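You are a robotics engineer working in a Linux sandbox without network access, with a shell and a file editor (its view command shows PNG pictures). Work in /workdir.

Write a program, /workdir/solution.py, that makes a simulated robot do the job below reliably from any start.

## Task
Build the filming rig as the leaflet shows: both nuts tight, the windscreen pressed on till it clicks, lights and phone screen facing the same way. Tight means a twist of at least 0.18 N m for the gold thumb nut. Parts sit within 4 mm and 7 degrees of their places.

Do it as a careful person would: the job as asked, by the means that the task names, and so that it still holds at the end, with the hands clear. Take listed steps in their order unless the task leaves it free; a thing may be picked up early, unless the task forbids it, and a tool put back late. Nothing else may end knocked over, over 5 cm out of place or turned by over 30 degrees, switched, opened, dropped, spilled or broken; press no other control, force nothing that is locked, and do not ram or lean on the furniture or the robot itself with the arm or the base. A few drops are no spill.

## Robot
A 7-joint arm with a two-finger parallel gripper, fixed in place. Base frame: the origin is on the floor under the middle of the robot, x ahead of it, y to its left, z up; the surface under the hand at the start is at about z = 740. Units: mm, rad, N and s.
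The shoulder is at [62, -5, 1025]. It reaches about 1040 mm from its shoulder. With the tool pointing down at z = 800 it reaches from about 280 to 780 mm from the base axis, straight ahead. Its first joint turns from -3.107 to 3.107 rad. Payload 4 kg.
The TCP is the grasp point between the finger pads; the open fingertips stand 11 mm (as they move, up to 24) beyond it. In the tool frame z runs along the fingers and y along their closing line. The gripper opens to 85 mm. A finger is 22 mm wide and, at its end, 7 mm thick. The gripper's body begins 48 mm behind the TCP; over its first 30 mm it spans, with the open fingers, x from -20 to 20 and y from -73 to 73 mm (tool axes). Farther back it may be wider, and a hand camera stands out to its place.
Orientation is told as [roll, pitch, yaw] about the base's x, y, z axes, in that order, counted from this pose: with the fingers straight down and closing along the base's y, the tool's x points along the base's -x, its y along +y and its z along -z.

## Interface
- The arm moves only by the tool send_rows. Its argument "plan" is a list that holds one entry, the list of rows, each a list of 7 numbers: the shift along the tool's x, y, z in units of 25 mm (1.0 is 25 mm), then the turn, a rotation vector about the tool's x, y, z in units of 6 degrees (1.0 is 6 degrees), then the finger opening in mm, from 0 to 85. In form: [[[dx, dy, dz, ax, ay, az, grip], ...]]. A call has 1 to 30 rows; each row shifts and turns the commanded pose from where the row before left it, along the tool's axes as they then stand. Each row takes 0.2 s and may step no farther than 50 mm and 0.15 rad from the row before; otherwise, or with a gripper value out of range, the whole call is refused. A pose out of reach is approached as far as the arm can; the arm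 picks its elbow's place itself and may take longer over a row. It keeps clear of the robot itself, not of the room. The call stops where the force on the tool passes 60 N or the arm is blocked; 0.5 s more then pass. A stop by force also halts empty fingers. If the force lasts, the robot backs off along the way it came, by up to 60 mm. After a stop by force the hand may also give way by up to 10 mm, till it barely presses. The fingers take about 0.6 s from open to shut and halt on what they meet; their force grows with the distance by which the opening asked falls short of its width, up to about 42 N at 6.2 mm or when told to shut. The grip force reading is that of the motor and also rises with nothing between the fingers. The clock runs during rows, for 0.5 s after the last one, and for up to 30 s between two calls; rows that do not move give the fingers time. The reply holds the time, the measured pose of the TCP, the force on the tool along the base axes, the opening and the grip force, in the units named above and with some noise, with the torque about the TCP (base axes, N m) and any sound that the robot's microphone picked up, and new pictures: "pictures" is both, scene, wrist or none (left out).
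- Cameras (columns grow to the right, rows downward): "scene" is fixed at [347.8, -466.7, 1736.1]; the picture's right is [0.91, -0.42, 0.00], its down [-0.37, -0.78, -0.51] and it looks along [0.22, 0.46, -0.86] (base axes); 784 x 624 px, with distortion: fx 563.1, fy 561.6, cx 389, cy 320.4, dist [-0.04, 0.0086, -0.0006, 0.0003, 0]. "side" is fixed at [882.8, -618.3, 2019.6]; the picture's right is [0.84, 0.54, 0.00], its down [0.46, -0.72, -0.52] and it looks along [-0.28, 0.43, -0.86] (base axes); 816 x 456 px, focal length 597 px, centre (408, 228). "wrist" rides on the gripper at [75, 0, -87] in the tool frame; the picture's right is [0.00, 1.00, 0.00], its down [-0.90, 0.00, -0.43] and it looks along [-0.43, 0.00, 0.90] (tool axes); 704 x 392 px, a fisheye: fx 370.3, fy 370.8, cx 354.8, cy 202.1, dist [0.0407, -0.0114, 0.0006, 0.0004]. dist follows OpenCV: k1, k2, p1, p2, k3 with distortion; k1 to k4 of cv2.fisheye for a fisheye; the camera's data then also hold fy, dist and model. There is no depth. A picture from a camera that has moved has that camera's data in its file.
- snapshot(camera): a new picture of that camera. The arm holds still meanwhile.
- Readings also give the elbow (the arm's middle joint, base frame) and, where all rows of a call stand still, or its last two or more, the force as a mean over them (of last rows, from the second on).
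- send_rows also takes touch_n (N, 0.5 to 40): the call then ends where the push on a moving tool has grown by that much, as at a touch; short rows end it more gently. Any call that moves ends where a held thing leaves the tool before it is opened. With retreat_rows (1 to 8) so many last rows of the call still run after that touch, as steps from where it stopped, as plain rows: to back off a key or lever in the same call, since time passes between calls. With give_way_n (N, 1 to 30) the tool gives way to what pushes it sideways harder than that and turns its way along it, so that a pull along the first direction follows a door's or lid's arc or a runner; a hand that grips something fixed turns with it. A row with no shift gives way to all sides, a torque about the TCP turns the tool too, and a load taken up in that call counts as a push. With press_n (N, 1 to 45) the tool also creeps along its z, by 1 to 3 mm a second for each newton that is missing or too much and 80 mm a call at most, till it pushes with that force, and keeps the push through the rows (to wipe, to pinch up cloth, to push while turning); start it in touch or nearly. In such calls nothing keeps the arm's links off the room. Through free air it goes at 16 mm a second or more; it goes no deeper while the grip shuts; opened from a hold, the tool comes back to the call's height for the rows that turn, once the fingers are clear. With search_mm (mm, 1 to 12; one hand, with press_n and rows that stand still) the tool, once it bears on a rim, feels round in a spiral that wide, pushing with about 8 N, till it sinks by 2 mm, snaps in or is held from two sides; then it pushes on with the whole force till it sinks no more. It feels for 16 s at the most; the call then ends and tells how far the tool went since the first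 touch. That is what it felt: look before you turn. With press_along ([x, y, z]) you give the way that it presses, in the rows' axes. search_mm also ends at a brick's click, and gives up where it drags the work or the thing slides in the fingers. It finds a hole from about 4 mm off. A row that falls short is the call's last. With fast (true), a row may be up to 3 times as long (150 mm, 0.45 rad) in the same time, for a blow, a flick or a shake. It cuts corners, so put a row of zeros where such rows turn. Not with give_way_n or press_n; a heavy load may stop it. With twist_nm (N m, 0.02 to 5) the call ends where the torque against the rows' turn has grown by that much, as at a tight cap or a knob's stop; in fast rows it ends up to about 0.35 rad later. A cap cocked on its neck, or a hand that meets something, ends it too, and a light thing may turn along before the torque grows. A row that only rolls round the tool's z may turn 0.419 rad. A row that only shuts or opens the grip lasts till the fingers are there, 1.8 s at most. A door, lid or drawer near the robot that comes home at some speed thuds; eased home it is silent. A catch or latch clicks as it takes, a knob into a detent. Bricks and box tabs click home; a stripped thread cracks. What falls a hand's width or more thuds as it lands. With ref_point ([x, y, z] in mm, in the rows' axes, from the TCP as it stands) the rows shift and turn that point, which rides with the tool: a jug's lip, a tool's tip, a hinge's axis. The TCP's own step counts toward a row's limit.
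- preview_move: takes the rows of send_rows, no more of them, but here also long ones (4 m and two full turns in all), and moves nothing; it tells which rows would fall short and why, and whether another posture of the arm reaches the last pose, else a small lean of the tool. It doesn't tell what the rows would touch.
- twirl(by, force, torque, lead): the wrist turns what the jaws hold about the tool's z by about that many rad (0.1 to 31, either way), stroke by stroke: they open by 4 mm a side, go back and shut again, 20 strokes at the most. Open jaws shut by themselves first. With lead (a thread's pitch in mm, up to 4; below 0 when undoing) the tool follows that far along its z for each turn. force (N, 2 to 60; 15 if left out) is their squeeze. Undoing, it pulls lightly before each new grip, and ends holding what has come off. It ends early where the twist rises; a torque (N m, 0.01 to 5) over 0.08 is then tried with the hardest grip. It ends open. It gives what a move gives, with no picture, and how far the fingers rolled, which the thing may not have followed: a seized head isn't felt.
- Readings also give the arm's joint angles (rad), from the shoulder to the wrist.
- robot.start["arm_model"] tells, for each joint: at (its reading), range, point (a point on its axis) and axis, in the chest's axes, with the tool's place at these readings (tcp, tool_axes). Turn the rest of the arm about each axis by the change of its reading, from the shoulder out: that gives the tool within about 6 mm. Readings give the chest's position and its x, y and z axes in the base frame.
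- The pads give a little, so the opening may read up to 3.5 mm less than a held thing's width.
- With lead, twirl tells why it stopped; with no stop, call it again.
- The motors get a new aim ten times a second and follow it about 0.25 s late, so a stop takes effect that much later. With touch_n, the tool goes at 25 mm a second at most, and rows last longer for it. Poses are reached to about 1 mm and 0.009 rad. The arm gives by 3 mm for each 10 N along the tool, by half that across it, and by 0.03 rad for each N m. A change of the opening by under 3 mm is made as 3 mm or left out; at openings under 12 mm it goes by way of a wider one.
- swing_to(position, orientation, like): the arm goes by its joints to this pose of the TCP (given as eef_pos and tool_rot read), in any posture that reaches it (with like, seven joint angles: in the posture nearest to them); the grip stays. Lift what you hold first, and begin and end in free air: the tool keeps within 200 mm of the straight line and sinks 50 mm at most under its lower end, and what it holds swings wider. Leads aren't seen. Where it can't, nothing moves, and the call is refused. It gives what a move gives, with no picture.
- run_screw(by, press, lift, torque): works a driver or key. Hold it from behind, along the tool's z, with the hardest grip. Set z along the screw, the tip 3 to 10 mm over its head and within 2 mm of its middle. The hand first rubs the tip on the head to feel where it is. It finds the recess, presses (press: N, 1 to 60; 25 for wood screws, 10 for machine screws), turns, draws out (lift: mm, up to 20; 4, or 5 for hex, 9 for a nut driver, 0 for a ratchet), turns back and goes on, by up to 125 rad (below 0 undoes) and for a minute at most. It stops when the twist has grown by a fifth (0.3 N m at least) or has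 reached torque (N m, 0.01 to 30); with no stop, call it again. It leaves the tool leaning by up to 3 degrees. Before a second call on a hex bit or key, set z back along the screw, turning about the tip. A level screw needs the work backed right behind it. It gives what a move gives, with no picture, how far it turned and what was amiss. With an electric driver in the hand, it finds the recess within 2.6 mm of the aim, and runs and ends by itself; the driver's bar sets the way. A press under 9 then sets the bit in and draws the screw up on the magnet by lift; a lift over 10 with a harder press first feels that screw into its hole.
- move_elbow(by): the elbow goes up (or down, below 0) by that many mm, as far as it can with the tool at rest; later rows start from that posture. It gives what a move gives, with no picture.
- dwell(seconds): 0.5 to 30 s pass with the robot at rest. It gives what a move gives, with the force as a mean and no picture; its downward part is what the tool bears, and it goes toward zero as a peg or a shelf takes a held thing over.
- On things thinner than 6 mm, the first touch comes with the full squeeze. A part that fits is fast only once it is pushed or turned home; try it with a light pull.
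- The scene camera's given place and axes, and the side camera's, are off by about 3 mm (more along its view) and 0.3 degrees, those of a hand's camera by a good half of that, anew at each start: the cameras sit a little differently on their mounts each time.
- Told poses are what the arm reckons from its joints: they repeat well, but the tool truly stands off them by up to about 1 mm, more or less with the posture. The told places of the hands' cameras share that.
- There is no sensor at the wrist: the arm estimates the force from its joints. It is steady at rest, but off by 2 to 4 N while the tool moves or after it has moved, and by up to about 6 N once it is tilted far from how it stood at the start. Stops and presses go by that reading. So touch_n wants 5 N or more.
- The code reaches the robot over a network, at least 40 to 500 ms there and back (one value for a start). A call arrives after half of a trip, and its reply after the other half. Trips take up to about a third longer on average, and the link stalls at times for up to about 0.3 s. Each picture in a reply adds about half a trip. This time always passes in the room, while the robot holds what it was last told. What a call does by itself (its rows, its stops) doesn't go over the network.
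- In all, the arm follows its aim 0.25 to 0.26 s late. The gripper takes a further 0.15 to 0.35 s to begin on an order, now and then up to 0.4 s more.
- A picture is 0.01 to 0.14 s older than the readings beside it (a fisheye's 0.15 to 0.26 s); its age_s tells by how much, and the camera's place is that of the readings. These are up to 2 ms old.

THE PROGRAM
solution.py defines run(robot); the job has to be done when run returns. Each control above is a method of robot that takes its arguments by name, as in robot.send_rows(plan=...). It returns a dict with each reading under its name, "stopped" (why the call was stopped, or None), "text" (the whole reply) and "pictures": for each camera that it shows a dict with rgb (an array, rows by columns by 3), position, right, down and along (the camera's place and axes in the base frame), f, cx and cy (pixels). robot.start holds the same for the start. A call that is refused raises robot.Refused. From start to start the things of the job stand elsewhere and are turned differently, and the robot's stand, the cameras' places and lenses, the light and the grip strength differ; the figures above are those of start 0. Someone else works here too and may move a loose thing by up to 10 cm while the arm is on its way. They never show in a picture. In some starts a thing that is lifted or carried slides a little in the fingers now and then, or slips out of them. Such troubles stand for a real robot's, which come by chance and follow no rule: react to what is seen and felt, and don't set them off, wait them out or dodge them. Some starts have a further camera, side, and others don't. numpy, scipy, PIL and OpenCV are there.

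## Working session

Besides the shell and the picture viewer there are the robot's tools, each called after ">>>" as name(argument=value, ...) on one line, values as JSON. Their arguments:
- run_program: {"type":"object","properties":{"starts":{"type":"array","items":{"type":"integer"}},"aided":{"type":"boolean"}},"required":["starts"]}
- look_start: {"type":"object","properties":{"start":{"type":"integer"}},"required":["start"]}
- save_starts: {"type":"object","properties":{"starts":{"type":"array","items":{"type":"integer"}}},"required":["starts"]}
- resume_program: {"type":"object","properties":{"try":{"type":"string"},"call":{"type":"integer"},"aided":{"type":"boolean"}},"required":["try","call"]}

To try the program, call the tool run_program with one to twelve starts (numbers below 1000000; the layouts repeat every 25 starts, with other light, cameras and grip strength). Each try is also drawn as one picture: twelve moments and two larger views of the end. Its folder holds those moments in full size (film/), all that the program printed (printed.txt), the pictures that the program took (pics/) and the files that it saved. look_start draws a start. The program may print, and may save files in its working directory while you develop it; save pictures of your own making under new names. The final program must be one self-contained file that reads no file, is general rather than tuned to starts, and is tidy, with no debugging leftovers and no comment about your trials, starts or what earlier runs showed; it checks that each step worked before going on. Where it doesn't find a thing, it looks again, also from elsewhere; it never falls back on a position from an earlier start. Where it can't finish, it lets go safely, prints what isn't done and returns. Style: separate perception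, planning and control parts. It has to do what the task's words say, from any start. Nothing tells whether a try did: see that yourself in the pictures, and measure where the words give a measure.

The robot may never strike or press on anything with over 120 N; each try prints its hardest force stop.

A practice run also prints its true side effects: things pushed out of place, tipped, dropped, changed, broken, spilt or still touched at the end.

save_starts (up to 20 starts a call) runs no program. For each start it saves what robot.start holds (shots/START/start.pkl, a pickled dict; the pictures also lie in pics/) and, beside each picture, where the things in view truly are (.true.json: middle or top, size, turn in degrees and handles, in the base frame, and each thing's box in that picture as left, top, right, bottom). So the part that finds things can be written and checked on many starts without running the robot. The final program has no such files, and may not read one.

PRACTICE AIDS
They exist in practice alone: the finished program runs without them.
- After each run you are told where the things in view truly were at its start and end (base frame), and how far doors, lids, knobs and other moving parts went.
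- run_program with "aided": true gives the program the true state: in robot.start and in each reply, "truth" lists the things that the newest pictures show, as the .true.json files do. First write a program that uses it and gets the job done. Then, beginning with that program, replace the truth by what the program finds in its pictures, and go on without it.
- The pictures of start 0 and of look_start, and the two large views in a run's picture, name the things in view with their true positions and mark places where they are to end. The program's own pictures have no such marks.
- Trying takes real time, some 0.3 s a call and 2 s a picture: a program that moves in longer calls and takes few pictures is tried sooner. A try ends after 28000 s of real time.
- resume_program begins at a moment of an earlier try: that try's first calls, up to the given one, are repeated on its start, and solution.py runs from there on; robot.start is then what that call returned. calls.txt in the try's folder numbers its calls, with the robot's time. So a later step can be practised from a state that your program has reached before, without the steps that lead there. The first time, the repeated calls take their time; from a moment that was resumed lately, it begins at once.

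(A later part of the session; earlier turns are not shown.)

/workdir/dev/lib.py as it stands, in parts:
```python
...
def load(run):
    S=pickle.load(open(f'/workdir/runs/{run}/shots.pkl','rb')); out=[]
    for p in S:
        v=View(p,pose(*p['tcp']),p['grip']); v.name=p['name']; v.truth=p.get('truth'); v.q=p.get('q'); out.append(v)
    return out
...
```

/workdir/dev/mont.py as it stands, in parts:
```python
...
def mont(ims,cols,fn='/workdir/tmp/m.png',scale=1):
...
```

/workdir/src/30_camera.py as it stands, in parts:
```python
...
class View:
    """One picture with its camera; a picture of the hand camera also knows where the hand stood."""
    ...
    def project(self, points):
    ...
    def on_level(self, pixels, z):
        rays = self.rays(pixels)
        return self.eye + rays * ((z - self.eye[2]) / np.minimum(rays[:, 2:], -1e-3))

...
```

```bash
cd /workdir; cat dev/lib.py dev/models.py dev/base.py dev/kin.py dev/mont.py dev/crop.py
```

```text
import glob,pickle,sys,inspect,json,time
sys.path.insert(0,'/workdir/dev')
from mont import mont
for f in sorted(glob.glob('/workdir/src/*.py')): exec(compile(open(f).read(),f,'exec'))
np.set_printoptions(precision=2,suppress=True,linewidth=170)
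def load(run):
    S=pickle.load(open(f'/workdir/runs/{run}/shots.pkl','rb')); out=[]
    for p in S:
        v=View(p,pose(*p['tcp']),p['grip']); v.name=p['name']; v.truth=p.get('truth'); v.q=p.get('q'); out.append(v)
    return out
def overlay(v,items,scale=3,pad=15,crop=True,size=None):
    P=[]
    for shape,T in items:
        p=apply(T,shape.contours(apply(inv(T),v.eye))[0]); P.append(v.project(p))
    P=np.vstack(P); P=P[v.inside(P,0)]
    if crop and len(P): lo=np.maximum(P.min(0)-pad,0).astype(int); hi=np.minimum(P.max(0)+pad,v.size).astype(int)
    else: lo=np.array([0,0]);hi=v.size
    if size: scale=size/max(hi-lo)
    im=cv2.resize(v.rgb[lo[1]:hi[1],lo[0]:hi[0]],None,fx=scale,fy=scale,interpolation=cv2.INTER_CUBIC)
    for p in (P-lo+.5)*scale-.5: cv2.circle(im,(int(p[0]*16),int(p[1]*16)),14,(0,255,0),-1,cv2.LINE_AA,4)
    return np.ascontiguousarray(im[::-1,::-1]) if v.fisheye else im
def rectify(v,T,o,ex,ey,xr,yr,ppm=8,grid=5):
    xs=np.arange(xr[0],xr[1],1/ppm);ys=np.arange(yr[1],yr[0],-1/ppm)
    P=np.asarray(o,float)+xs[None,:,None]*ex+ys[:,None,None]*ey
    im=cv2.remap(v.rgb,v.project(apply(T,P)).astype(np.float32),None,cv2.INTER_CUBIC)
    for x in range(int(np.ceil(xr[0]/grid))*grid,int(xr[1]),grid):
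        for y in range(int(np.ceil(yr[0]/grid))*grid,int(yr[1]),grid):
            c=(int(round((x-xr[0])*ppm)),int(round((yr[1]-y)*ppm)))
            cv2.circle(im,c,2 if x%(2*grid)==0 and y%(2*grid)==0 else 1,(0,200,0),-1)
        if x%(2*grid)==0: cv2.putText(im,str(x),(int((x-xr[0])*ppm)-10,12),0,.4,(0,130,0),1)
    for y in range(int(np.ceil(yr[0]/grid/2))*2*grid,int(yr[1]),2*grid): cv2.putText(im,str(y),(0,int((yr[1]-y)*ppm)+4),0,.4,(0,130,0),1)
    return im
def flat(x,y,z,yaw): return pose((x,y,z),turn(Z*yaw*DEG))
class Ob:
    def __init__(s,fn,T,views,free='',st=None,**P):
        s.fn=fn;s.T=T;s.T0=T;s.views=views;s.P={k:float(p.default) for k,p in inspect.signature(fn).parameters.items()};s.P.update(P);s.P0=dict(s.P)
        s.free=list(s.P) if free=='*' else free.split(); s.st=springs((20,20,.3),(.003,.003,.2)) if st is None else st
def bundle(obs,he=None,fit_he=True,vs=(0.3,0.001),reaches=(7,5,4,3,2,2,2),psig=1.0,verbose=True):
    views=list({id(v):v for o in obs for v in o.views}.values())
    he=np.zeros(6) if he is None else np.array(he,float); vd={id(v):np.zeros(6) for v in views}
    n=6; vi={}
    for v in views: vi[id(v)]=n;n+=6
    for o in obs: o.i=n;n+=6+len(o.free)
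    tw=lambda t:pose(t[:3],turn(t[3:]))
    for reach in reaches:
        for v in views: v.frame=v.told@tw(he)@tw(vd[id(v)]); v.cache.pop('hand',None)
        K=np.zeros((n,n));st=np.zeros(n);C=[];G=[];W=[]
        K[:6,:6]=springs(2.,.006) if fit_he else springs(1e-4,1e-7); st[:6]=he if fit_he else 0
        for v in views: i=vi[id(v)];K[i:i+6,i:i+6]=springs(*vs);st[i:i+6]=vd[id(v)]
        for o in obs:
            sh=o.fn(**o.P);o.shape=sh; i=o.i;K[i:i+6,i:i+6]=o.st; st[i:i+6]=np.r_[o.T[:3,3]-o.T0[:3,3],rotvec_of(o.T[:3,:3]@o.T0[:3,:3].T)]
            alt=[]
            for j,k in enumerate(o.free):
                K[i+6+j,i+6+j]=psig**-2; st[i+6+j]=o.P[k]-o.P0[k]; alt.append(o.fn(**{**o.P,k:o.P[k]+1e-4}))
            o.sc=[]
            for v in o.views:
                m=match_edges(v,sh,o.T,reach,own_hand=getattr(o,'own',False))
                if not m: continue
                c=np.zeros((len(m.gap),n)); c[:,i:i+6]=twist_columns(m,o.T[:3,3])
                cc=-twist_columns(m,v.eye); Rc=v.frame[:3,:3]; cc=np.hstack([cc[:,:3]@Rc,cc[:,3:]@Rc]); c[:,:6]=cc; c[:,vi[id(v)]:vi[id(v)]+6]=cc
                e=apply(inv(o.T),v.eye); p0=sh.all_contours(e)[0]
                for j,a in enumerate(alt):
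                    p1=a.all_contours(e)[0]
                    if len(p1)==len(p0): c[:,i+6+j]=(((p1-p0)[m.number]/1e-4)@o.T[:3,:3].T*m.slope).sum(1)
                C.append(c);G.append(m.gap);W.append(m.weight*m.trust); o.sc.append((m.weight*m.trust*np.exp(-.5*(m.gap/.8)**2)).sum()/m.weight.sum())
        step,N=robust_step(np.vstack(C),np.concatenate(G),np.concatenate(W),.4*reach,K,st)
        he+=step[:6]
        for v in views: vd[id(v)]+=step[vi[id(v)]:vi[id(v)]+6]
        for o in obs:
            o.T=twisted(o.T,step[o.i:o.i+6],o.T[:3,3])
            for j,k in enumerate(o.free): o.P[k]+=step[o.i+6+j]
    sg=np.sqrt(np.diag(np.linalg.inv(N)))
    for v in views: v.frame=v.told@tw(he)@tw(vd[id(v)]); v.d=vd[id(v)]
    if verbose:
        print('he',he[:3],he[3:]/DEG,'sig',sg[:3],sg[3:6]/DEG,'view rms',np.sqrt((np.array(list(vd.values()))**2).mean(0))*[1,1,1,57,57,57])
        for o in obs:
            o.shape=o.fn(**o.P)
            print(o.fn.__name__,o.T[:3,3],Rotation.from_matrix(o.T[:3,:3]).as_euler('xyz',degrees=True),'score',np.array(o.sc))
            if o.free: print('    ',', '.join(f'{k}={o.P[k]:.2f}'+('?' if sg[o.i+6+j]>.3 else '') for j,k in enumerate(o.free)))
    return he
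# parametric models for measuring
def m_base(L=200,W=110,H=10,cr=20,px=70,pd=18,ph=68,sd=8,sh=91,bx=46,by=24,bt=3,bh=6,bg=16):
    s=Shape(5).box(L,W,(0,H),corner=cr,bevel=1)
    for k in (1,-1):
        s.rod(pd,(H,ph),x=k*px,bevel=.5).rod(sd,(ph,sh),x=k*px,bevel=1)
        s.box((k*bx,k*(bx+bt)),2*(by+bt),(H,H+bh))
        for j in (1,-1): s.box((k*bg,k*(bx+bt)),(j*by,j*(by+bt)),(H,H+bh))
    return s
def m_bar(L=390,W=30,H=16,cr=8,a=70,b=115,c=178,hw=12.6,hd=8.6,bev=0.5):
    s=Shape(6).box(L,W,(0,H),corner=cr,bevel=bev)
    for x in (0,b,-b,c,-c): s.mouth((x,0,H),hw)
    for x in (a,-a): s.mouth((x,0,H),hd,hd/2)
    return s
def m_batt(L=90,W=46,H=24,cr=4,bev=1.5):
    return Shape(4).box(L,W,(0,H),corner=cr,bevel=bev)
def m_pegblock(L=310,W=60,H=22,cr=4,a=-55,b=0,c=55,hw=12.6,bev=.5):
    s=Shape(6).box(L,W,(0,H),corner=cr,bevel=bev)
    for x in (a,b,c): s.mouth((x,0,H),hw)
    return s
def m_nut(D=28,H=15,bev=1): return Shape(2.5).rod(D,(0,H),bevel=bev)
def m_wind(D=40,H=40,bev=7): return Shape(3).rod(D,(0,H),bevel=bev)
def tip_z(w): return 11+math.sqrt(57.15**2-(w/2-5)**2)-43.1
def finger_shape(w):
    s=Shape(3); t=tip_z(w)
    for k in (1,-1):
        s.box(22,(k*w/2,k*(w/2+7)),(t-37.5,t))
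        s.box(16,(k*(w/2+7),k*(w/2+14)),(t-45,t-10),weight=0)
        s.box(40,(k*(w/2+2),k*(w/2+34)),(t-90,t-38),weight=0)
    return s
def pegged(s,top,pw,pl,cw,ch,nd):
    return s.box(pw,pw,(-pl,0),bevel=.5).box(cw,cw,(0,ch),bevel=.5).rod(nd,(ch,top))
def m_cradle(W=77,D=18,z0=18,z1=21,z2=53,ew=3.5,lx=22.5,lt=2.5,lt2=2.5,pw=11.5,pl=14,cw=20,ch=3,nd=11):
    s=pegged(Shape(3),z0,pw,pl,cw,ch,nd).box(W,D,(z0,z1),bevel=.3)
    for k in (1,-1):
        s.box((k*W/2,k*(W/2-ew)),D,(z1,z2),bevel=.3)
        s.box((k*lx,k*(W/2-ew)),(D/2-lt,D/2),(z1,z2),bevel=.3).box((k*lx,k*(W/2-ew)),(-D/2+lt2,-D/2),(z1,z2),bevel=.3)
    return s
def m_fill(W=62,yb=7,yf=-7,z0=17,z1=66,y2=-14.5,z2=61,W2=62,pw=11.5,pl=14,cw=20,ch=3,nd=11):
    s=pegged(Shape(3),z0,pw,pl,cw,ch,nd).box(W,(yf,yb),(z0,z1),bevel=1)
    return s.box(W2,(y2,yf),(z0,z2),weight=.5)
def m_mount(D=32,d=25,z0=11,z1=47,aw=10,a0=13,a1=21,sy=-40,sw=16,s0=11,s1=27,hw=6.5,pw=11.5,pl=14,cw=20,ch=3,nd=11):
    s=pegged(Shape(2.5),z0,pw,pl,cw,ch,nd).rod(D,(z0,z1),bevel=.3).mouth((0,0,z1),d,d/2)
    return s.box(aw,(sy+sw/2,-14),(a0,a1),bevel=.3).box(sw,(sy-sw/2,sy+sw/2),(s0,s1),bevel=.3).mouth((0,sy,s1),hw)
def m_ring(D=130,d=84,t=18,cy=0,cz=81,bev=4,pw=11.5,pl=14,cw=20,ch=3,nd=11):
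    s=Shape(4).box(cw,cw,(0,ch),bevel=.5).rod(nd,(ch,17))
    return s.hoop(np.array([0,cy,cz]),D,d,t,bev,None)
def m_pop(D=54,d=45,t=6,cz=76,sd=5,cw=12,ch=2,bev=1):
    s=Shape(3).box(cw,cw,(0,ch),bevel=.3).rod(sd,(ch,cz-D/2)).prism((0,0,cz),(D,t,D),'y',D/2,bev)
    return s.mouth((0,t/2,cz),d,d/2,Y,weight=.5).mouth((0,-t/2,cz),d,d/2,-Y,weight=.5)
def m_phone(W=68,t=9,H=136,cr=8,bev=1,sw=63,sh=128,sc=4,sz=68):
    return Shape(4).box(W,t,(0,H),axis='y',corner=cr,bevel=bev).mouth((0,-t/2,sz),sw,sc,-Y,depth=sh)
def m_filter(W=54,t=3,H=45,tw=24,H2=68,cr=4):
    return Shape(3).box(W,t,(0,H),axis='y',corner=1).box(tw,t,(30,H2),axis='y',corner=cr)
def m_mic(D=22,H=102,bev=3,D2=21,z=72):
    return Shape(3).rod(D,(0,z)).rod(D2,(z-5,H),bevel=bev)
def m_slot(L=162,W=52,H=24): return Shape(5).box(L,W,(0,H),bevel=.5)
def m_fill2(W=62,yb=8.5,yf=-4.5,z0=16,z1=66,y2=-11.7,z2=60,lx=22,zf=20,pw=12,pl=14,cw=20,ch=3,nd=12,lw=52,lh=38,lz=42,pb=1,lt=2):
    s=Shape(3).box(pw,pw,(-pl,2),bevel=pb).box(cw,cw,(0,ch),bevel=.5).rod(nd,(ch,z0)).box(W,(yf,yb),(z0,z1),bevel=1).box(W,(y2,yf),(z0,zf),bevel=.3)
    for k in (1,-1): s.box((k*lx,k*W/2),(y2,y2+lt),(z0,z2)).box((k*28,k*W/2),(y2,yf),(z0,z2),weight=.5)
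    return s.mouth((0,yf-.1,lz),lw,0,-Y,depth=lh)
def m_cradle2(W=77,D=18,z0=16,z1=19,z2=52,ew=4,lx=22.5,lt=2.5,pw=12,pl=14,cw=20,ch=3,nd=12,pb=1):
    s=Shape(3).box(pw,pw,(-pl,2),bevel=pb).box(cw,cw,(0,ch),bevel=.5).rod(nd,(ch,z0)).box(W,D,(z0,z1),bevel=.3)
    for k in (1,-1):
        s.box((k*W/2,k*(W/2-ew)),D,(z0,z2),bevel=.3)
        for j in (1,-1): s.box((k*lx,k*(W/2)),(j*(D/2-lt),j*D/2),(z0,z2),bevel=.3)
    return s
import math, pickle, time
import numpy as np
import cv2
from scipy.spatial.transform import Rotation as Rot

R0 = np.diag([-1.0, 1.0, -1.0])
def rpy_to_R(rpy): return Rot.from_euler('xyz', rpy).as_matrix() @ R0
def R_to_rpy(R): return Rot.from_matrix(R @ R0.T).as_euler('xyz')
def Rz(a): return Rot.from_rotvec([0, 0, a]).as_matrix()
def Ry(a): return Rot.from_rotvec([0, a, 0]).as_matrix()
def Rx(a): return Rot.from_rotvec([a, 0, 0]).as_matrix()
def unit(v):
    v = np.asarray(v, float); return v / np.linalg.norm(v)
CAM_P = np.array([75.0, 0, -87.0])
CAM_R = np.array([[0, 1, 0], [-0.9036, 0, -0.4285], [-0.4285, 0, 0.9036]]).T  # columns right, down, along

def cam_pose(target, dist, az, el):
    """tool pose so that the camera looks at target; az: heading of view, el: downward angle"""
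    al = np.array([math.cos(az) * math.cos(el), math.sin(az) * math.cos(el), -math.sin(el)])
    right = np.array([-math.sin(az), math.cos(az), 0])
    down = np.cross(al, right)
    Rc = np.stack([right, down, al], 1)
    R = Rc @ CAM_R.T
    u, _, vt = np.linalg.svd(R); R = u @ vt
    return np.asarray(target) - al * dist - R @ CAM_P, R

class Arm:
    def __init__(s, robot):
        s.r = robot; s.last = robot.start; s.grip = 85.0; s.shots = []
        s.sync()
    def sync(s):
        s.p = np.array(s.last['eef_pos'], float); s.R = rpy_to_R(s.last['tool_rot'])
    def rows(s, p, R, step=40, ang=0.13, grip=None):
        g = s.grip if grip is None else grip
        rv = Rot.from_matrix(s.R.T @ R).as_rotvec()
        n = max(1, int(math.ceil(max(np.linalg.norm(p - s.p) / step, np.linalg.norm(rv) / ang))))
        out = []; Rc = s.R.copy(); d = (np.asarray(p) - s.p) / n
        for i in range(n):
            out.append([*(Rc.T @ d / 25), *(rv / n / math.radians(6)), g])
            Rc = Rc @ Rot.from_rotvec(rv / n).as_matrix()
        return [[float(x) for x in r] for r in out]
    def move(s, p, R=None, step=40, ang=0.13, grip=None, **kw):
        R = s.R if R is None else R
        p = np.asarray(p, float)
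        if grip is not None: s.grip = grip
        rows = s.rows(p, R, step, ang)
        for i in range(0, len(rows), 30):
            s.last = s.r.send_rows(plan=[rows[i:i + 30]], **kw)
            if s.last['stopped']: break
        s.sync()
        if s.last['stopped'] or np.linalg.norm(s.p-p)>2: print('move', np.round(p, 1), 'err', np.round(s.p - p, 2), np.round(Rot.from_matrix(s.R @ R.T).as_rotvec(), 4), s.last['stopped'], s.last['time'], s.last['ft_force'], s.last['grip_width'])
        return s.last
    def snap(s, name='', cam='wrist'):
        r = s.r.snapshot(camera=cam)
        pic = r['pictures'][cam]
        pic = dict(pic); pic['name'] = name; pic['truth'] = r.get('truth'); pic['tcp'] = (s.p.copy(), s.R.copy()); pic['grip'] = s.last['grip_width']
        s.shots.append(pic)
        return pic
    def save(s, fn='shots.pkl'):
        pickle.dump(s.shots, open(fn, 'wb'))
SH = np.array([60.0, 0, 1025.0]); L1, L2, L3 = 420.8, 314.3, 309.5
LO = np.array([-3.05, -2.19, -3.05, 0.04, -3.05, -2.04, -3.05]); HI = np.array([3.05, 2.19, 3.05, 2.53, 3.05, 2.04, 3.05])
def ik0(p, R):
    w = p - R[:, 2] * L3 - SH
    d = np.linalg.norm(w); c = (d * d - L1 * L1 - L2 * L2) / (2 * L1 * L2)
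    if abs(c) > 1: return None
    q4 = math.acos(c); r = math.hypot(w[0], w[1])
    q1 = math.atan2(w[1], w[0])
    q2 = math.atan2(r, w[2]) - math.atan2(L2 * math.sin(q4), L1 + L2 * c)
    M = (Rz(q1) @ Ry(q2 + q4)).T @ R @ Rz(math.pi)
    a, b, g = Rot.from_matrix(M).as_euler('ZYZ')
    q = np.array([q1, q2, 0, q4, -a, b, -g])
    return q if np.all(q > LO + .05) and np.all(q < HI - .05) and q4 > 0.3 else None
def fk_poe(m, q, chest):
    R = np.eye(3); t = np.zeros(3)
    for pt, ax, a0, a in zip(m['point'], m['axis'], m['at'], q):
        r = Rot.from_rotvec(unit(ax) * (a - a0)).as_matrix(); pt = np.array(pt)
        t = t + R @ (pt - r @ pt); R = R @ r
    return R @ m['tcp'] + t + chest, R @ np.array(m['tool_axes']).T
def swing(a, p, R):
    q = ik0(p, R)
    if q is None: print('no ik', p); return False
    try:
        t0 = a.last['time']
        a.last = a.r.swing_to(position=[float(x) for x in p], orientation=[float(x) for x in R_to_rpy(R)], like=[float(x) for x in q])
    except a.r.Refused as e:
        print('refused', e); return False
    a.sync()
    if 0: print('swing dt %.1f' % (a.last['time'] - t0), np.round(q, 2), np.round(np.array(a.last['joint angles']) - q, 2), np.round(a.p - p, 1))
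    return True
def view(a, name, c, d, az, el, top=1010.):
    p, R = cam_pose(c, d, math.radians(az), math.radians(el))
    hi = p - R[:, 2] * max(0, (top - p[2]) / -R[2, 2])
    for k in range(6):
        if ik0(hi, R) is None: hi[:2] -= 25 * unit(hi[:2] - SH[:2])
    if ik0(p, R) is None or ik0(hi, R) is None: print('skip', name, az, el); return
    if not swing(a, hi, R): return
    a.move(p, R); a.last = a.r.dwell(seconds=0.5); a.sync(); a.snap(name); a.shots[-1]['q'] = a.last['joint angles']
    a.move(hi, R)
import sys,pickle,numpy as np,cv2
def mont(ims,cols,fn='/workdir/tmp/m.png',scale=1):
    ims=[cv2.resize(i,None,fx=scale,fy=scale,interpolation=cv2.INTER_CUBIC if scale>1 else cv2.INTER_AREA) for i in ims]
    h=max(i.shape[0] for i in ims);w=max(i.shape[1] for i in ims)
    rows=(len(ims)+cols-1)//cols
    o=np.zeros((rows*h,cols*w,3),np.uint8)
    for k,i in enumerate(ims):
        if i.ndim==2:i=np.dstack([i]*3)
        o[k//cols*h:k//cols*h+i.shape[0],k%cols*w:k%cols*w+i.shape[1]]=i
    cv2.imwrite(fn,o[...,::-1])
if __name__=='__main__':
    S=pickle.load(open(sys.argv[1]+'/shots.pkl','rb'))
    idx=eval(sys.argv[2]);cols=int(sys.argv[3]);sc=float(sys.argv[4]) if len(sys.argv)>4 else 1
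    ims=[]
    for i in idx:
        im=np.ascontiguousarray(S[i]['rgb'][::-1,::-1]) if S[i].get('model')=='fisheye' else S[i]['rgb'].copy()
        cv2.putText(im,f"{i} {S[i].get('name','')}",(5,15),0,0.5,(0,160,0),1)
        ims.append(im)
    mont(ims,cols,scale=sc)
import sys,pickle,numpy as np,cv2
sys.path.insert(0,'/workdir/dev')
from mont import mont
S=pickle.load(open(sys.argv[1]+'/shots.pkl','rb'))
idx=eval(sys.argv[2]);cols=int(sys.argv[3]);sc=float(sys.argv[4]);w=int(sys.argv[5]);h=int(sys.argv[6])
ims=[]
for i in idx:
    im=S[i]['rgb'][::-1,::-1]
    im=np.ascontiguousarray(im[max(0,190-h//2):190+h//2,349-w//2:349+w//2])
    im=cv2.resize(im,None,fx=sc,fy=sc,interpolation=cv2.INTER_CUBIC)
    cv2.putText(im,f"{i}",(5,15),0,0.5,(0,255,0),1)
    ims.append(im)
mont(ims,cols)
```

```bash
cd /workdir; cat dev/e6.py; cat tmp/tab.py; python3 - <<'E'
import pickle
T=pickle.load(open('tmp/truth0.pkl','rb'))
print(type(T), len(T))
for t in T[0]: print(t)
E
ls shots/0 shots/0/pics runs/008_start2 runs/008_start2/*/ | head -60
```

```text
def rep(a, tag, p0, R0_):
    l = a.last
    print(tag, np.round(a.p - p0, 2), np.round(Rot.from_matrix(a.R @ R0_.T).as_rotvec() * 1000, 1), l['ft_force'], l['ft_torque'], l['grip_width'], l['grip_force'], l['stopped'], l['time'])
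def rel(a, d, n=1, still=0, g=None, rv=(0, 0, 0), **kw):
    if g is not None: a.grip = g
    r = [float(x) for x in (*(a.R.T @ np.array(d) / 25 / n), *(a.R.T @ np.array(rv) / n / math.radians(6)), a.grip)]
    a.last = a.r.send_rows(plan=[[r] * n + [[0, 0, 0, 0, 0, 0, a.grip]] * still], **kw); a.sync()
def run(robot):
    a = Arm(robot)
    yaw = math.radians(-83.45)
    post = np.array([560.2, 143.5, 0]) + 70 * np.array([math.cos(yaw), math.sin(yaw), 0])
    R = Rz(yaw - math.pi / 2) @ R0
    swing(a, post + [0, 0, 1010], R)
    p = post + [0, 0, 900]
    a.move(p, R); rep(a, 'at', p, R)
    rel(a, (0, 0, 0), 3); rep(a, 'still', p, R)
    for d, n in [((.5, 0, 0), 1), ((.5, 0, 0), 1), ((-.5, 0, 0), 1), ((-.5, 0, 0), 1), ((0, .3, 0), 1), ((0, .3, 0), 1), ((0, -.3, 0), 1), ((0, -.3, 0), 1), ((0, 0, -5), 5), ((0, 0, -5), 5), ((0, 0, 5), 5), ((0, 0, -5), 5), ((10, 0, 0), 2), ((0, 0, -5), 5), ((0, 10, 0), 2), ((0, 0, -5), 5), ((-10, -10, 0), 2), ((0, 0, -5), 5)]:
        rel(a, d, n); p = p + d; rep(a, str(d), p, R)
    rel(a, (0, 0, 0), 1, g=32)
    d = np.array([0, 0, 785 + 24 - p[2]]); rel(a, d, 6); p = p + d; rep(a, 'down', p, R)
    rel(a, (0, 0, 0), 1, 2, g=10); rep(a, 'grip', p, R)
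    for k in range(4):
        d = np.array([0, 0, 2.]); rel(a, d, 2, 3); p = p + d; rep(a, 'up', p, R)
        if abs(a.last['ft_force'][2]) > 25: break
    else:
        d = np.array([-55, 0, 0.]); rel(a, d, 12, 3, touch_n=15); p = p + d; rep(a, 'side', p, R)
    print(a.last['text'])
    d = np.array([0, 0, -15.]); rel(a, d, 30, touch_n=12); rep(a, 'touch', p, R)
    print(a.last['text'])
    rel(a, (0, 0, 0), 3); rep(a, 'still', p, R)
    rel(a, (0, 0, 0), 1, 2, g=32); rep(a, 'open', p, R)
    rel(a, (0, 0, 100), 6); a.snap()
import json,pickle,numpy as np
for s in range(25):
    d=pickle.load(open(f'shots/{s}/start.pkl','rb'))
    print('==',s,d['eef_pos'],d['tool_rot'],d['chest position'],list(d['pictures']),d['pictures']['scene']['position'],d['pictures']['scene']['rgb'].shape,d['pictures']['scene']['f'],d['pictures']['wrist']['rgb'].shape,d['pictures']['wrist']['f'], d['pictures']['side']['position'])
    T={}
    for c in ['scene','side','wrist']:
        for t in json.load(open(f'shots/{s}/pics/000_{c}.true.json'))['things']:
            T[(t['name'],tuple(t['centre']))]=t
    if s<6:
      for t in T.values():
        print('  ',t['name'],t['centre'],t['size'],t['yaw'],t['tilt'],t['foot_top_z'], {k:v for k,v in t.items() if k not in('name','centre','size','yaw','tilt','foot_top_z','box')} or '')
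<class 'dict'> 25
{'name': 'filming rig base', 'centre': [517.0, 259.0, 786.0], 'size': [200.0, 110.0, 91.0], 'yaw': -175.0, 'tilt': 0, 'foot_top_z': [740.0, 831.0], 'box': [321, 116, 412, 277]}
{'name': 'white battery pack', 'centre': [485.0, 478.0, 752.0], 'size': [90.0, 46.0, 24.0], 'yaw': 11.0, 'tilt': 0, 'foot_top_z': [740.0, 764.0], 'box': [512, 138, 549, 208]}
{'name': 'pink rig bar', 'centre': [707.0, 116.0, 748.0], 'size': [390.0, 30.0, 16.0], 'yaw': -87.0, 'tilt': 0, 'foot_top_z': [740.0, 756.0], 'box': [229, 287, 400, 316]}
{'name': 'stand ring light', 'centre': [597.0, -315.0, 827.0], 'size': [130.0, 20.0, 161.0], 'yaw': -180.0, 'tilt': 0, 'foot_top_z': [747.0, 908.0], 'box': [-23, 222, 52, 313]}
{'name': 'blue phone cradle', 'centre': [460.0, -249.0, 773.0], 'size': [77.0, 20.0, 67.0], 'yaw': 67.0, 'tilt': 0, 'foot_top_z': [740.0, 807.0], 'box': [5, 151, 55, 191]}
{'name': 'grey fill light', 'centre': [493.0, -2.0, 751.0], 'size': [62.0, 22.0, 81.0], 'yaw': -13.0, 'tilt': 90, 'foot_top_z': [740.0, 761.0], 'box': [148, 149, 206, 202]}
{'name': 'red microphone mount', 'centre': [675.0, -370.0, 760.0], 'size': [32.0, 64.0, 61.0], 'yaw': -107.0, 'tilt': 32, 'foot_top_z': [717.0, 802.0], 'box': [18, 254, 47, 291]}
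{'name': 'black pop shield', 'centre': [597.0, -45.0, 806.0], 'size': [54.0, 12.0, 117.0], 'yaw': -180.0, 'tilt': 0, 'foot_top_z': [748.0, 865.0], 'box': [126, 242, 171, 300]}
{'name': 'purple phone', 'centre': [602.0, 494.0, 814.0], 'size': [68.0, 9.0, 136.0], 'yaw': 17.0, 'tilt': 0, 'foot_top_z': [746.0, 882.0], 'box': [515, 227, 569, 323]}
{'name': 'yellow light filter', 'centre': [622.0, 427.0, 780.0], 'size': [54.0, 3.0, 68.0], 'yaw': 17.0, 'tilt': 0, 'foot_top_z': [746.0, 814.0]}
{'name': 'silver pencil microphone', 'centre': [635.0, 383.0, 797.0], 'size': [22.0, 22.0, 102.0], 'yaw': 17.0, 'tilt': 0, 'foot_top_z': [746.0, 848.0], 'box': [443, 266, 477, 318]}
{'name': 'gold thumb nut', 'centre': [660.0, -162.0, 747.0], 'size': [28.0, 28.0, 15.0], 'yaw': 88.0, 'tilt': 0, 'foot_top_z': [740.0, 755.0], 'box': [109, 262, 128, 280]}
{'name': 'gold thumb nut', 'centre': [708.0, -176.0, 747.0], 'size': [28.0, 28.0, 15.0], 'yaw': -169.0, 'tilt': 0, 'foot_top_z': [740.0, 755.0], 'box': [111, 283, 130, 301]}
{'name': 'orange windscreen', 'centre': [654.0, 560.0, 760.0], 'size': [40.0, 40.0, 40.0], 'yaw': -175.0, 'tilt': 0, 'foot_top_z': [740.0, 780.0], 'box': [549, 258, 570, 286]}
runs/008_start2:
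calls.txt
film
film.png
pics
printed.txt
solution.py

runs/008_start2/film/:
00_0s.png
01_8s.png
02_13s.png
03_19s.png
04_24s.png
05_29s.png
06_40s.png
07_46s.png
08_52s.png
09_62s.png
10_69s.png
11_69s.png

runs/008_start2/pics/:
000_scene.json
000_scene.png
000_side.json
000_side.png
000_wrist.json
000_wrist.png
045_wrist.json
045_wrist.png

shots/0:
pics
start.pkl

shots/0/pics:
000_scene.json
000_scene.png
000_scene.true.json
000_side.json
000_side.png
000_side.true.json
000_wrist.json
000_wrist.png
000_wrist.true.json
```

View /workdir/start0/pics/000_scene.png

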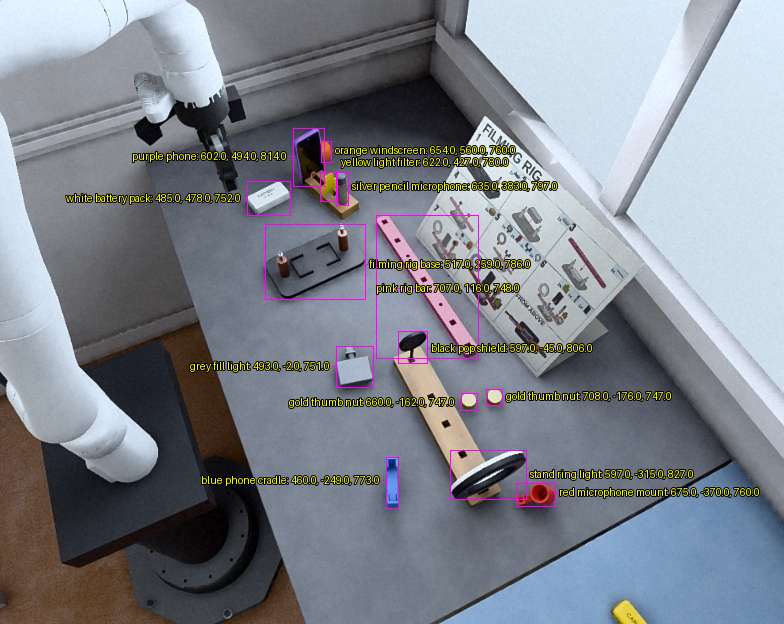

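```bash
cd /workdir; cat > tmp/lay.py <<'E'
import pickle,numpy as np,cv2,sys
sys.path.insert(0,'dev')
from mont import mont
T=pickle.load(open('tmp/truth0.pkl','rb'))
ims=[]
col={'base':(90,90,90),'battery':(200,200,200),'bar':(255,120,180),'ring':(0,0,0),'cradle':(0,80,255),'fill':(120,140,140),'mount':(220,0,0),'pop':(40,40,40),'purple':(140,0,200),'filter':(220,200,0),'pencil':(150,150,150),'nut':(200,160,0),'windscreen':(255,120,0)}
for s in range(25):
    im=np.full((250,400,3),255,np.uint8)
    f=lambda p:(int(200-p[1]/5),int(235-p[0]/5))
    cv2.circle(im,f((60,0)),int(733/5),(200,255,200),1);cv2.circle(im,f((60,0)),3,(0,0,0),1)
    for t in T[s]:
        c=[v for k,v in col.items() if k in t['name']]
        c=c[-1] if c else (0,200,200)
        a=np.radians(t['yaw']);R=np.array([[np.cos(a),-np.sin(a)],[np.sin(a),np.cos(a)]])
        sz=t['size'][:2] if t['tilt']<60 else [t['size'][0],t['size'][2]]
        P=np.array([[1,1],[1,-1],[-1,-1],[-1,1]])*np.array(sz)/2@R.T+t['centre'][:2]
        cv2.fillConvexPoly(im,np.array([f(p) for p in P]),c)
        if 'base' in t['name']:
            P=np.array([[1,1],[1,-1],[-1,-1],[-1,1]])*np.array([195,15])@R.T+t['centre'][:2]
            cv2.polylines(im,[np.array([f(p) for p in P])],True,(255,0,0))
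    cv2.putText(im,str(s)+' n=%d'%len(T[s]),(5,15),0,.5,(0,0,0))
    cv2.rectangle(im,(0,0),(399,249),(0,0,0))
    ims.append(im)
mont(ims,5)
E
python3 tmp/lay.py; cat shots/0/pics/000_scene.true.json | head -c 1500; echo; cat runs/008_start2/calls.txt | head -20
```

```text
{"time_s": 0.0, "things": [{"name": "filming rig base", "centre": [517.0, 259.0, 786.0], "size": [200.0, 110.0, 91.0], "yaw": -175.0, "tilt": 0, "foot_top_z": [740.0, 831.0], "box": [265, 224, 365, 299]}, {"name": "white battery pack", "centre": [485.0, 478.0, 752.0], "size": [90.0, 46.0, 24.0], "yaw": 11.0, "tilt": 0, "foot_top_z": [740.0, 764.0], "box": [247, 181, 290, 215]}, {"name": "pink rig bar", "centre": [707.0, 116.0, 748.0], "size": [390.0, 30.0, 16.0], "yaw": -87.0, "tilt": 0, "foot_top_z": [740.0, 756.0], "box": [376, 215, 478, 358]}, {"name": "stand ring light", "centre": [597.0, -315.0, 827.0], "size": [130.0, 20.0, 161.0], "yaw": -180.0, "tilt": 0, "foot_top_z": [747.0, 908.0], "box": [450, 450, 526, 499]}, {"name": "blue phone cradle", "centre": [460.0, -249.0, 773.0], "size": [77.0, 20.0, 67.0], "yaw": 67.0, "tilt": 0, "foot_top_z": [740.0, 807.0], "box": [386, 457, 398, 508]}, {"name": "grey fill light", "centre": [493.0, -2.0, 751.0], "size": [62.0, 22.0, 81.0], "yaw": -13.0, "tilt": 90, "foot_top_z": [740.0, 761.0], "box": [336, 346, 373, 387]}, {"name": "red microphone mount", "centre": [675.0, -370.0, 760.0], "size": [32.0, 64.0, 61.0], "yaw": -107.0, "tilt": 32, "foot_top_z": [717.0, 802.0], "box": [516, 483, 555, 506]}, {"name": "black pop shield", "centre": [597.0, -45.0, 806.0], "size": [54.0, 12.0, 117.0], "yaw": -180.0, "tilt": 0, "foot_top_z": [748.0, 865.0], "box": [398, 331, 427, 363]}, {"name": "purple phone", "centre": [602.0, 494.0, 814.0], "
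1 8.0 s swing_to
2 9.6 s send_rows
3 11.1 s send_rows
4 12.3 s send_rows
5 13.5 s send_rows
6 14.6 s send_rows
7 15.7 s send_rows
8 16.8 s send_rows
9 18.0 s send_rows
10 19.1 s send_rows
11 20.3 s send_rows
12 22.1 s send_rows
13 24.2 s send_rows
14 26.3 s send_rows
15 28.1 s send_rows
16 29.4 s send_rows
17 31.4 s send_rows
18 32.7 s send_rows
19 34.6 s send_rows
20 35.9 s send_rows
```

View /workdir/tmp/m.png

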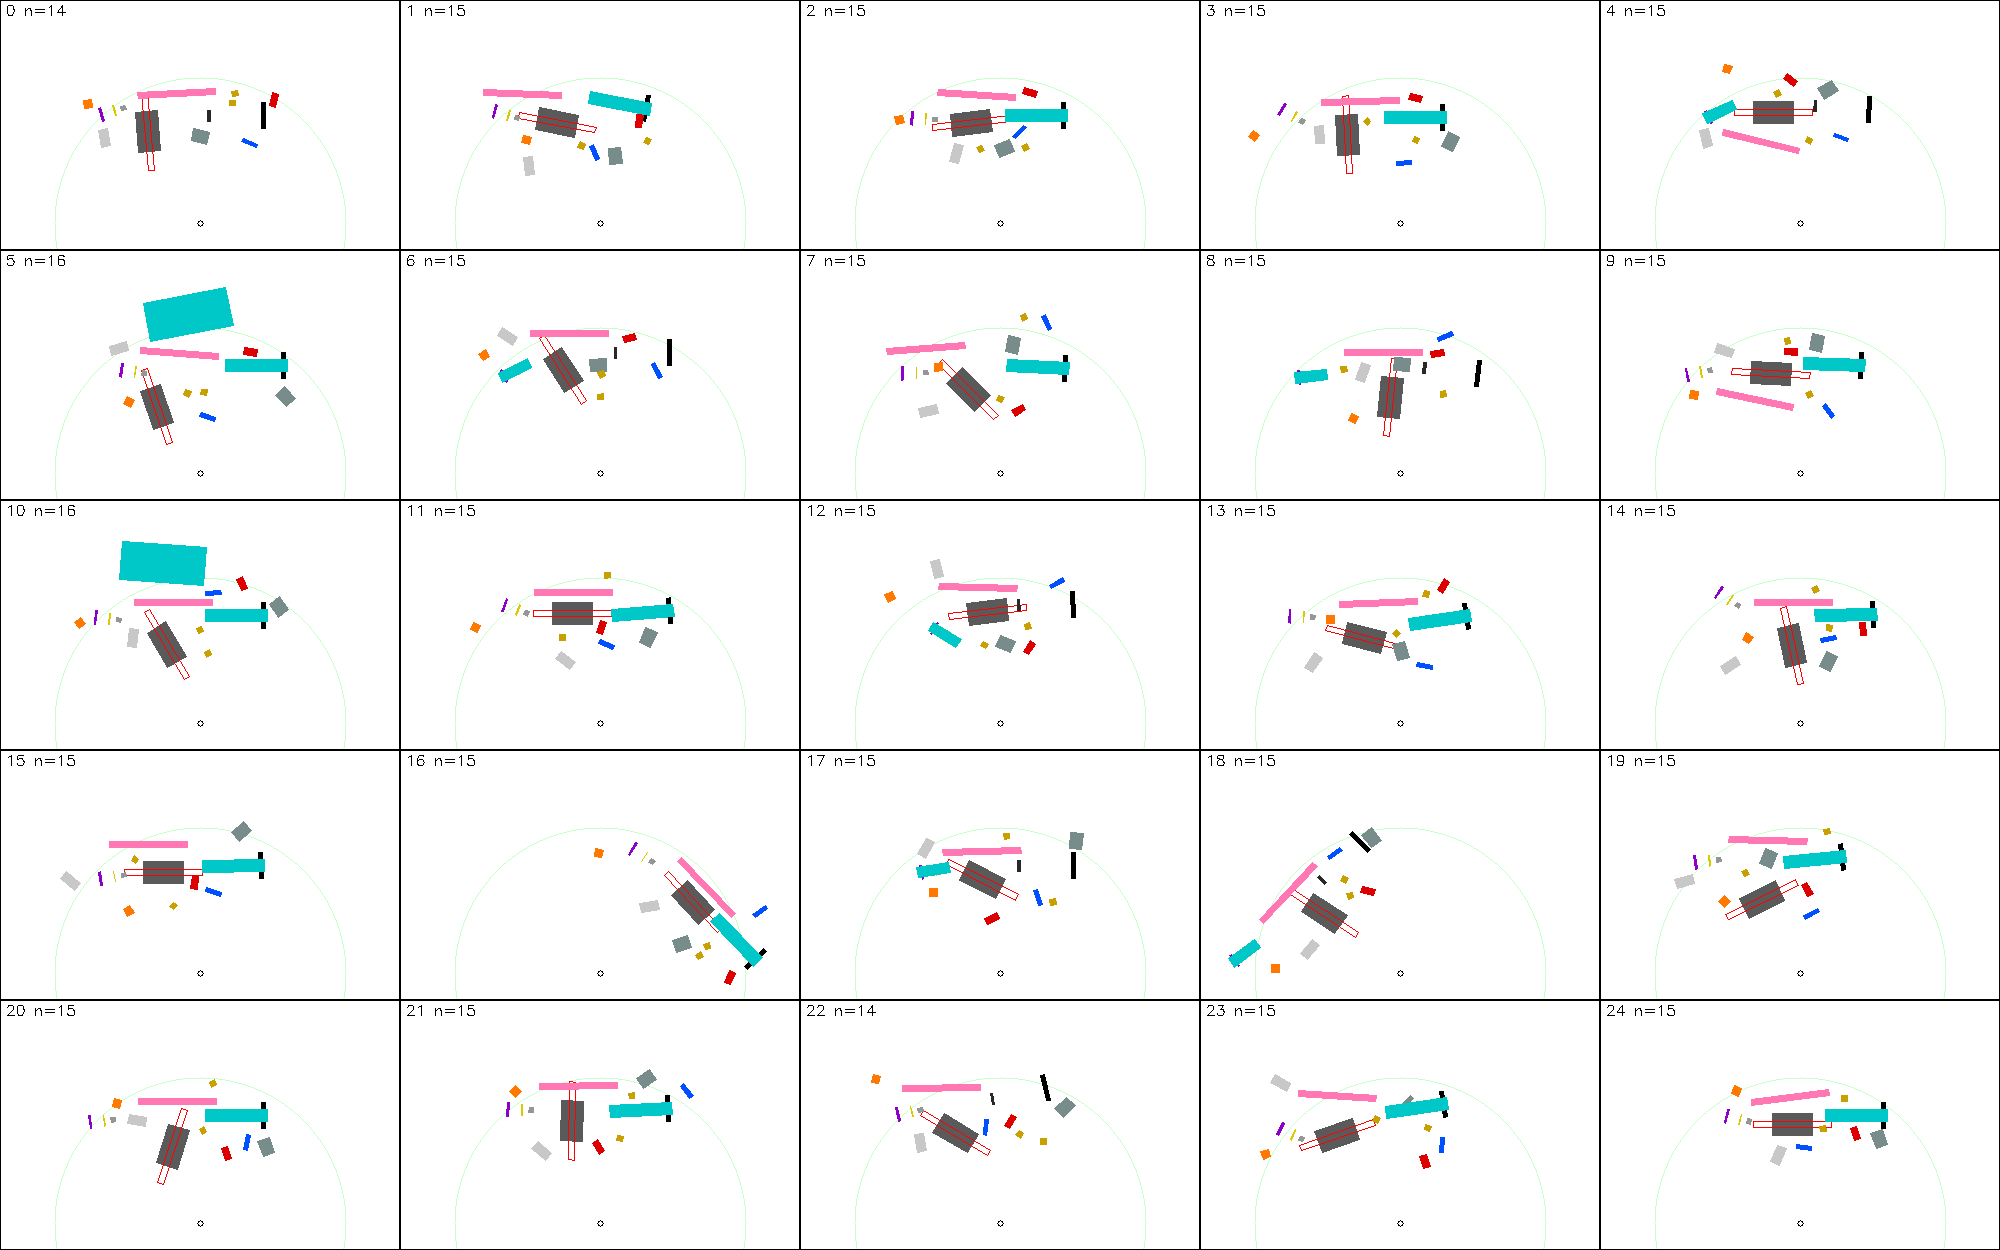

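```bash
cd /workdir; cat > tmp/ortho.py <<'E'
import sys; sys.path.insert(0,'dev')
exec(open('dev/lib.py').read())
ims=[]
for s in range(25):
    d=pickle.load(open(f'shots/{s}/start.pkl','rb'))
    v=View(d['pictures']['scene'])
    print(s,d['eef_pos'],d['tool_rot'],np.round(d['joint angles'],1),d['chest position'],np.round(v.eye),np.round(v.on_level(v.middle[None],740)[0,:2]), 'side' in d['pictures'])
    if s in (0,4,7,10,11,12,15,16,18,22,23,3):
        xs=np.arange(1300,-200,-4.);ys=np.arange(1100,-900,-4.)
        P=np.stack(np.broadcast_arrays(xs[:,None],ys[None,:],740.),-1)
        im=cv2.remap(v.rgb,v.project(P).astype(np.float32),None,cv2.INTER_LINEAR)
        for x in range(0,1300,200): cv2.line(im,(0,int((1300-x)/4)),(500,int((1300-x)/4)),(0,160,0),1) if x in(0,1000) else 0
        for y in (-800,0,800): cv2.line(im,(int((1100-y)/4),0),(int((1100-y)/4),375),(0,160,0),1)
        cv2.putText(im,str(s),(5,15),0,.5,(255,0,0),2);ims.append(im)
mont(ims,4)
print(d.keys()); print(d['pictures']['wrist']['right'],d['pictures']['wrist']['position'], d['pictures']['wrist'].keys()); print(d['text'])
E
python3 tmp/ortho.py
```

```text
0 [392.3, 239.4, 1100.7] [0.0, 0.002, 0.0] [ 0.3  0.3 -0.4  1.4  0.1  1.5  2.4] [-0.1, 0.0, 1024.9] [ 348. -467. 1736.] [596.  64.] True
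1 [448.8, -99.0, 1054.7] [-0.002, 0.0, -0.002] [ 0.2  0.2  0.5  1.6 -0.1  1.4 -2.8] [0.1, 0.1, 1024.9] [ -232. -1001.  1908.] [632. 217.] True
2 [476.7, -167.8, 1007.2] [0.0, 0.0, -0.002] [ 0.1  0.4  0.7  1.5 -0.3  1.3 -2.5] [0.1, -0.1, 1024.7] [ 183.  519. 1687.] [629. -19.] True
3 [459.3, -18.8, 1054.0] [0.002, 0.002, -0.002] [ 2.2 -0.8  1.4  1.6  0.8  1.7  2.4] [-0.0, -0.1, 1024.8] [ 870.  721. 1720.] [465. 206.] True
4 [432.0, 157.7, 1050.6] [0.002, 0.0, 0.0] [-0.3  0.4 -1.1  1.5  0.4  1.4  2.4] [0.1, -0.1, 1024.8] [ 402. -503. 1676.] [615.  81.] True
5 [506.7, -114.0, 1027.1] [0.0, 0.0, 0.0] [ 0.3  0.4  0.8  1.5 -0.3  1.4 -2.6] [0.1, -0.0, 1024.9] [   64. -1085.  1665.] [563.  12.] True
6 [345.6, 303.5, 1064.6] [0.0, 0.0, -0.002] [ 0.8  0.3 -0.1  1.5  0.   1.4  2.3] [0.1, -0.2, 1024.8] [ -86. -751. 1683.] [692. 173.] True
7 [421.8, -183.4, 1064.9] [0.0, 0.0, 0.0] [-0.1  0.2  0.5  1.5 -0.1  1.4 -2.5] [-0.1, -0.0, 1024.9] [ 838. -496. 1622.] [443.  65.] True
8 [467.0, 321.0, 1021.6] [0.002, 0.0, -0.002] [ 0.6  0.5 -0.2  1.2  0.1  1.4  2.4] [-0.0, 0.0, 1024.7] [ 387. -589. 1677.] [485.  76.] True
9 [507.6, -185.2, 1012.1] [0.0, 0.0, -0.001] [ 0.   0.5  0.7  1.4 -0.3  1.4 -2.5] [0.1, -0.1, 1024.8] [ -274. -1103.  1727.] [712. 264.] True
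10 [538.7, 74.2, 1017.6] [0.0, 0.0, -0.002] [-0.4  0.6 -1.   1.4  0.5  1.4  2.6] [0.0, -0.0, 1024.8] [  -8. -602. 1476.] [664.  50.] True
11 [357.3, -289.4, 1097.4] [0.002, -0.004, 0.0] [-0.7  0.2  0.1  1.4 -0.   1.5 -2.4] [0.0, 0.0, 1024.8] [  80.  597. 1699.] [619.  43.] True
12 [316.3, 292.6, 1007.5] [0.0, 0.0, 0.004] [ 0.8  0.2 -0.1  1.7  0.   1.2  2.3] [0.1, 0.0, 1024.7] [ 314. -728. 1476.] [551. 113.] True
13 [457.3, -49.5, 1080.6] [0.0, -0.002, -0.002] [ 2.1 -0.8  1.4  1.5  0.8  1.7  2.5] [0.0, 0.1, 1024.8] [ 265.  575. 1696.] [556.  66.] True
14 [441.2, -128.7, 1042.4] [0.0, 0.0, 0.0] [ 0.1  0.3  0.6  1.6 -0.1  1.3 -2.7] [-0.1, -0.0, 1024.8] [  81.  466. 1643.] [529.  27.] True
15 [388.5, -245.6, 1109.9] [0.0, 0.0, -0.002] [-0.3  0.2  0.5  1.4 -0.1  1.5 -2.4] [0.0, 0.1, 1024.8] [ -46. -476. 1403.] [758. 185.] True
16 [220.0, -403.7, 1061.8] [0.0, 0.0, 0.0] [-1.2  0.3  0.   1.4 -0.   1.4 -1.9] [-0.1, -0.0, 1024.8] [ -513. -1053.  1705.] [ 445. -402.] True
17 [457.1, 294.4, 1048.9] [0.002, -0.002, -0.002] [ 0.5  0.5 -0.2  1.3  0.1  1.4  2.4] [0.0, 0.0, 1024.7] [ 141. -789. 1450.] [645. 109.] True
18 [109.8, 446.3, 1022.0] [0.002, -0.002, 0.0] [1.5 0.4 0.  1.5 0.  1.3 1.7] [-0.1, -0.1, 1024.8] [ 616. -739. 2188.] [413. 532.] True
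19 [480.6, -58.5, 1069.3] [0.0, 0.0, 0.0] [ 0.3  0.3  0.6  1.5 -0.2  1.4 -2.8] [0.1, 0.1, 1024.8] [  -16. -1149.  1799.] [674. 344.] True
20 [505.8, -94.6, 1005.1] [0.0, 0.002, -0.002] [ 0.3  0.4  0.8  1.5 -0.3  1.3 -2.6] [0.1, 0.0, 1024.8] [ -17. -417. 1570.] [620.  31.] True
21 [450.2, 90.7, 1036.6] [-0.002, 0.0, -0.002] [-0.5  0.4 -1.1  1.6  0.4  1.4  2.5] [-0.1, 0.1, 1024.9] [  78. -776. 1939.] [642. 116.] True
22 [428.9, -225.6, 1085.4] [0.0, 0.0, 0.0] [-0.1  0.3  0.6  1.4 -0.2  1.5 -2.4] [-0.0, -0.0, 1024.9] [  44.  542. 1734.] [743.  92.] True
23 [431.7, -159.0, 1057.3] [0.0, 0.002, 0.002] [-0.1  0.2  0.5  1.6 -0.1  1.4 -2.6] [0.1, 0.0, 1024.6] [ 571. -402. 1711.] [392. 194.] True
24 [419.7, -187.9, 1100.4] [0.0, 0.0, -0.002] [-0.2  0.2  0.4  1.4 -0.1  1.5 -2.6] [0.1, 0.2, 1024.9] [ 196.  461. 1646.] [ 609. -164.] True
dict_keys(['stopped', 'text', 'time', 'eef_pos', 'tool_rot', 'ft_force', 'ft_torque', 'grip_width', 'grip_force', 'joint angles', 'elbow', 'chest position', 'chest axes', 'pictures', 'arm_model'])
[0. 1. 0.] [ 345.1 -187.8 1187.9] dict_keys(['position', 'right', 'down', 'along', 'f', 'cx', 'cy', 'fy', 'dist', 'model', 'age_s', 'rgb'])
time: 0.0
eef_pos: [419.7, -187.9, 1100.4]
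tool_rot: [0.0, 0.0, -0.002]
ft_force: [0.0, 0.0, 0.0]
ft_torque: [0.0, 0.0, 0.0]
grip_width: 85.1
grip_force: 0.0
joint angles: [-0.195, 0.223, 0.377, 1.442, -0.082, 1.494, -2.573]
elbow: [152.0, -23.9, 1435.1]
chest position: [0.1, 0.2, 1024.9]
chest axes: [[1.0, -0.0004, 0.0], [0.0004, 1.0, 0.0], [0.0, 0.0, 1.0]]
```

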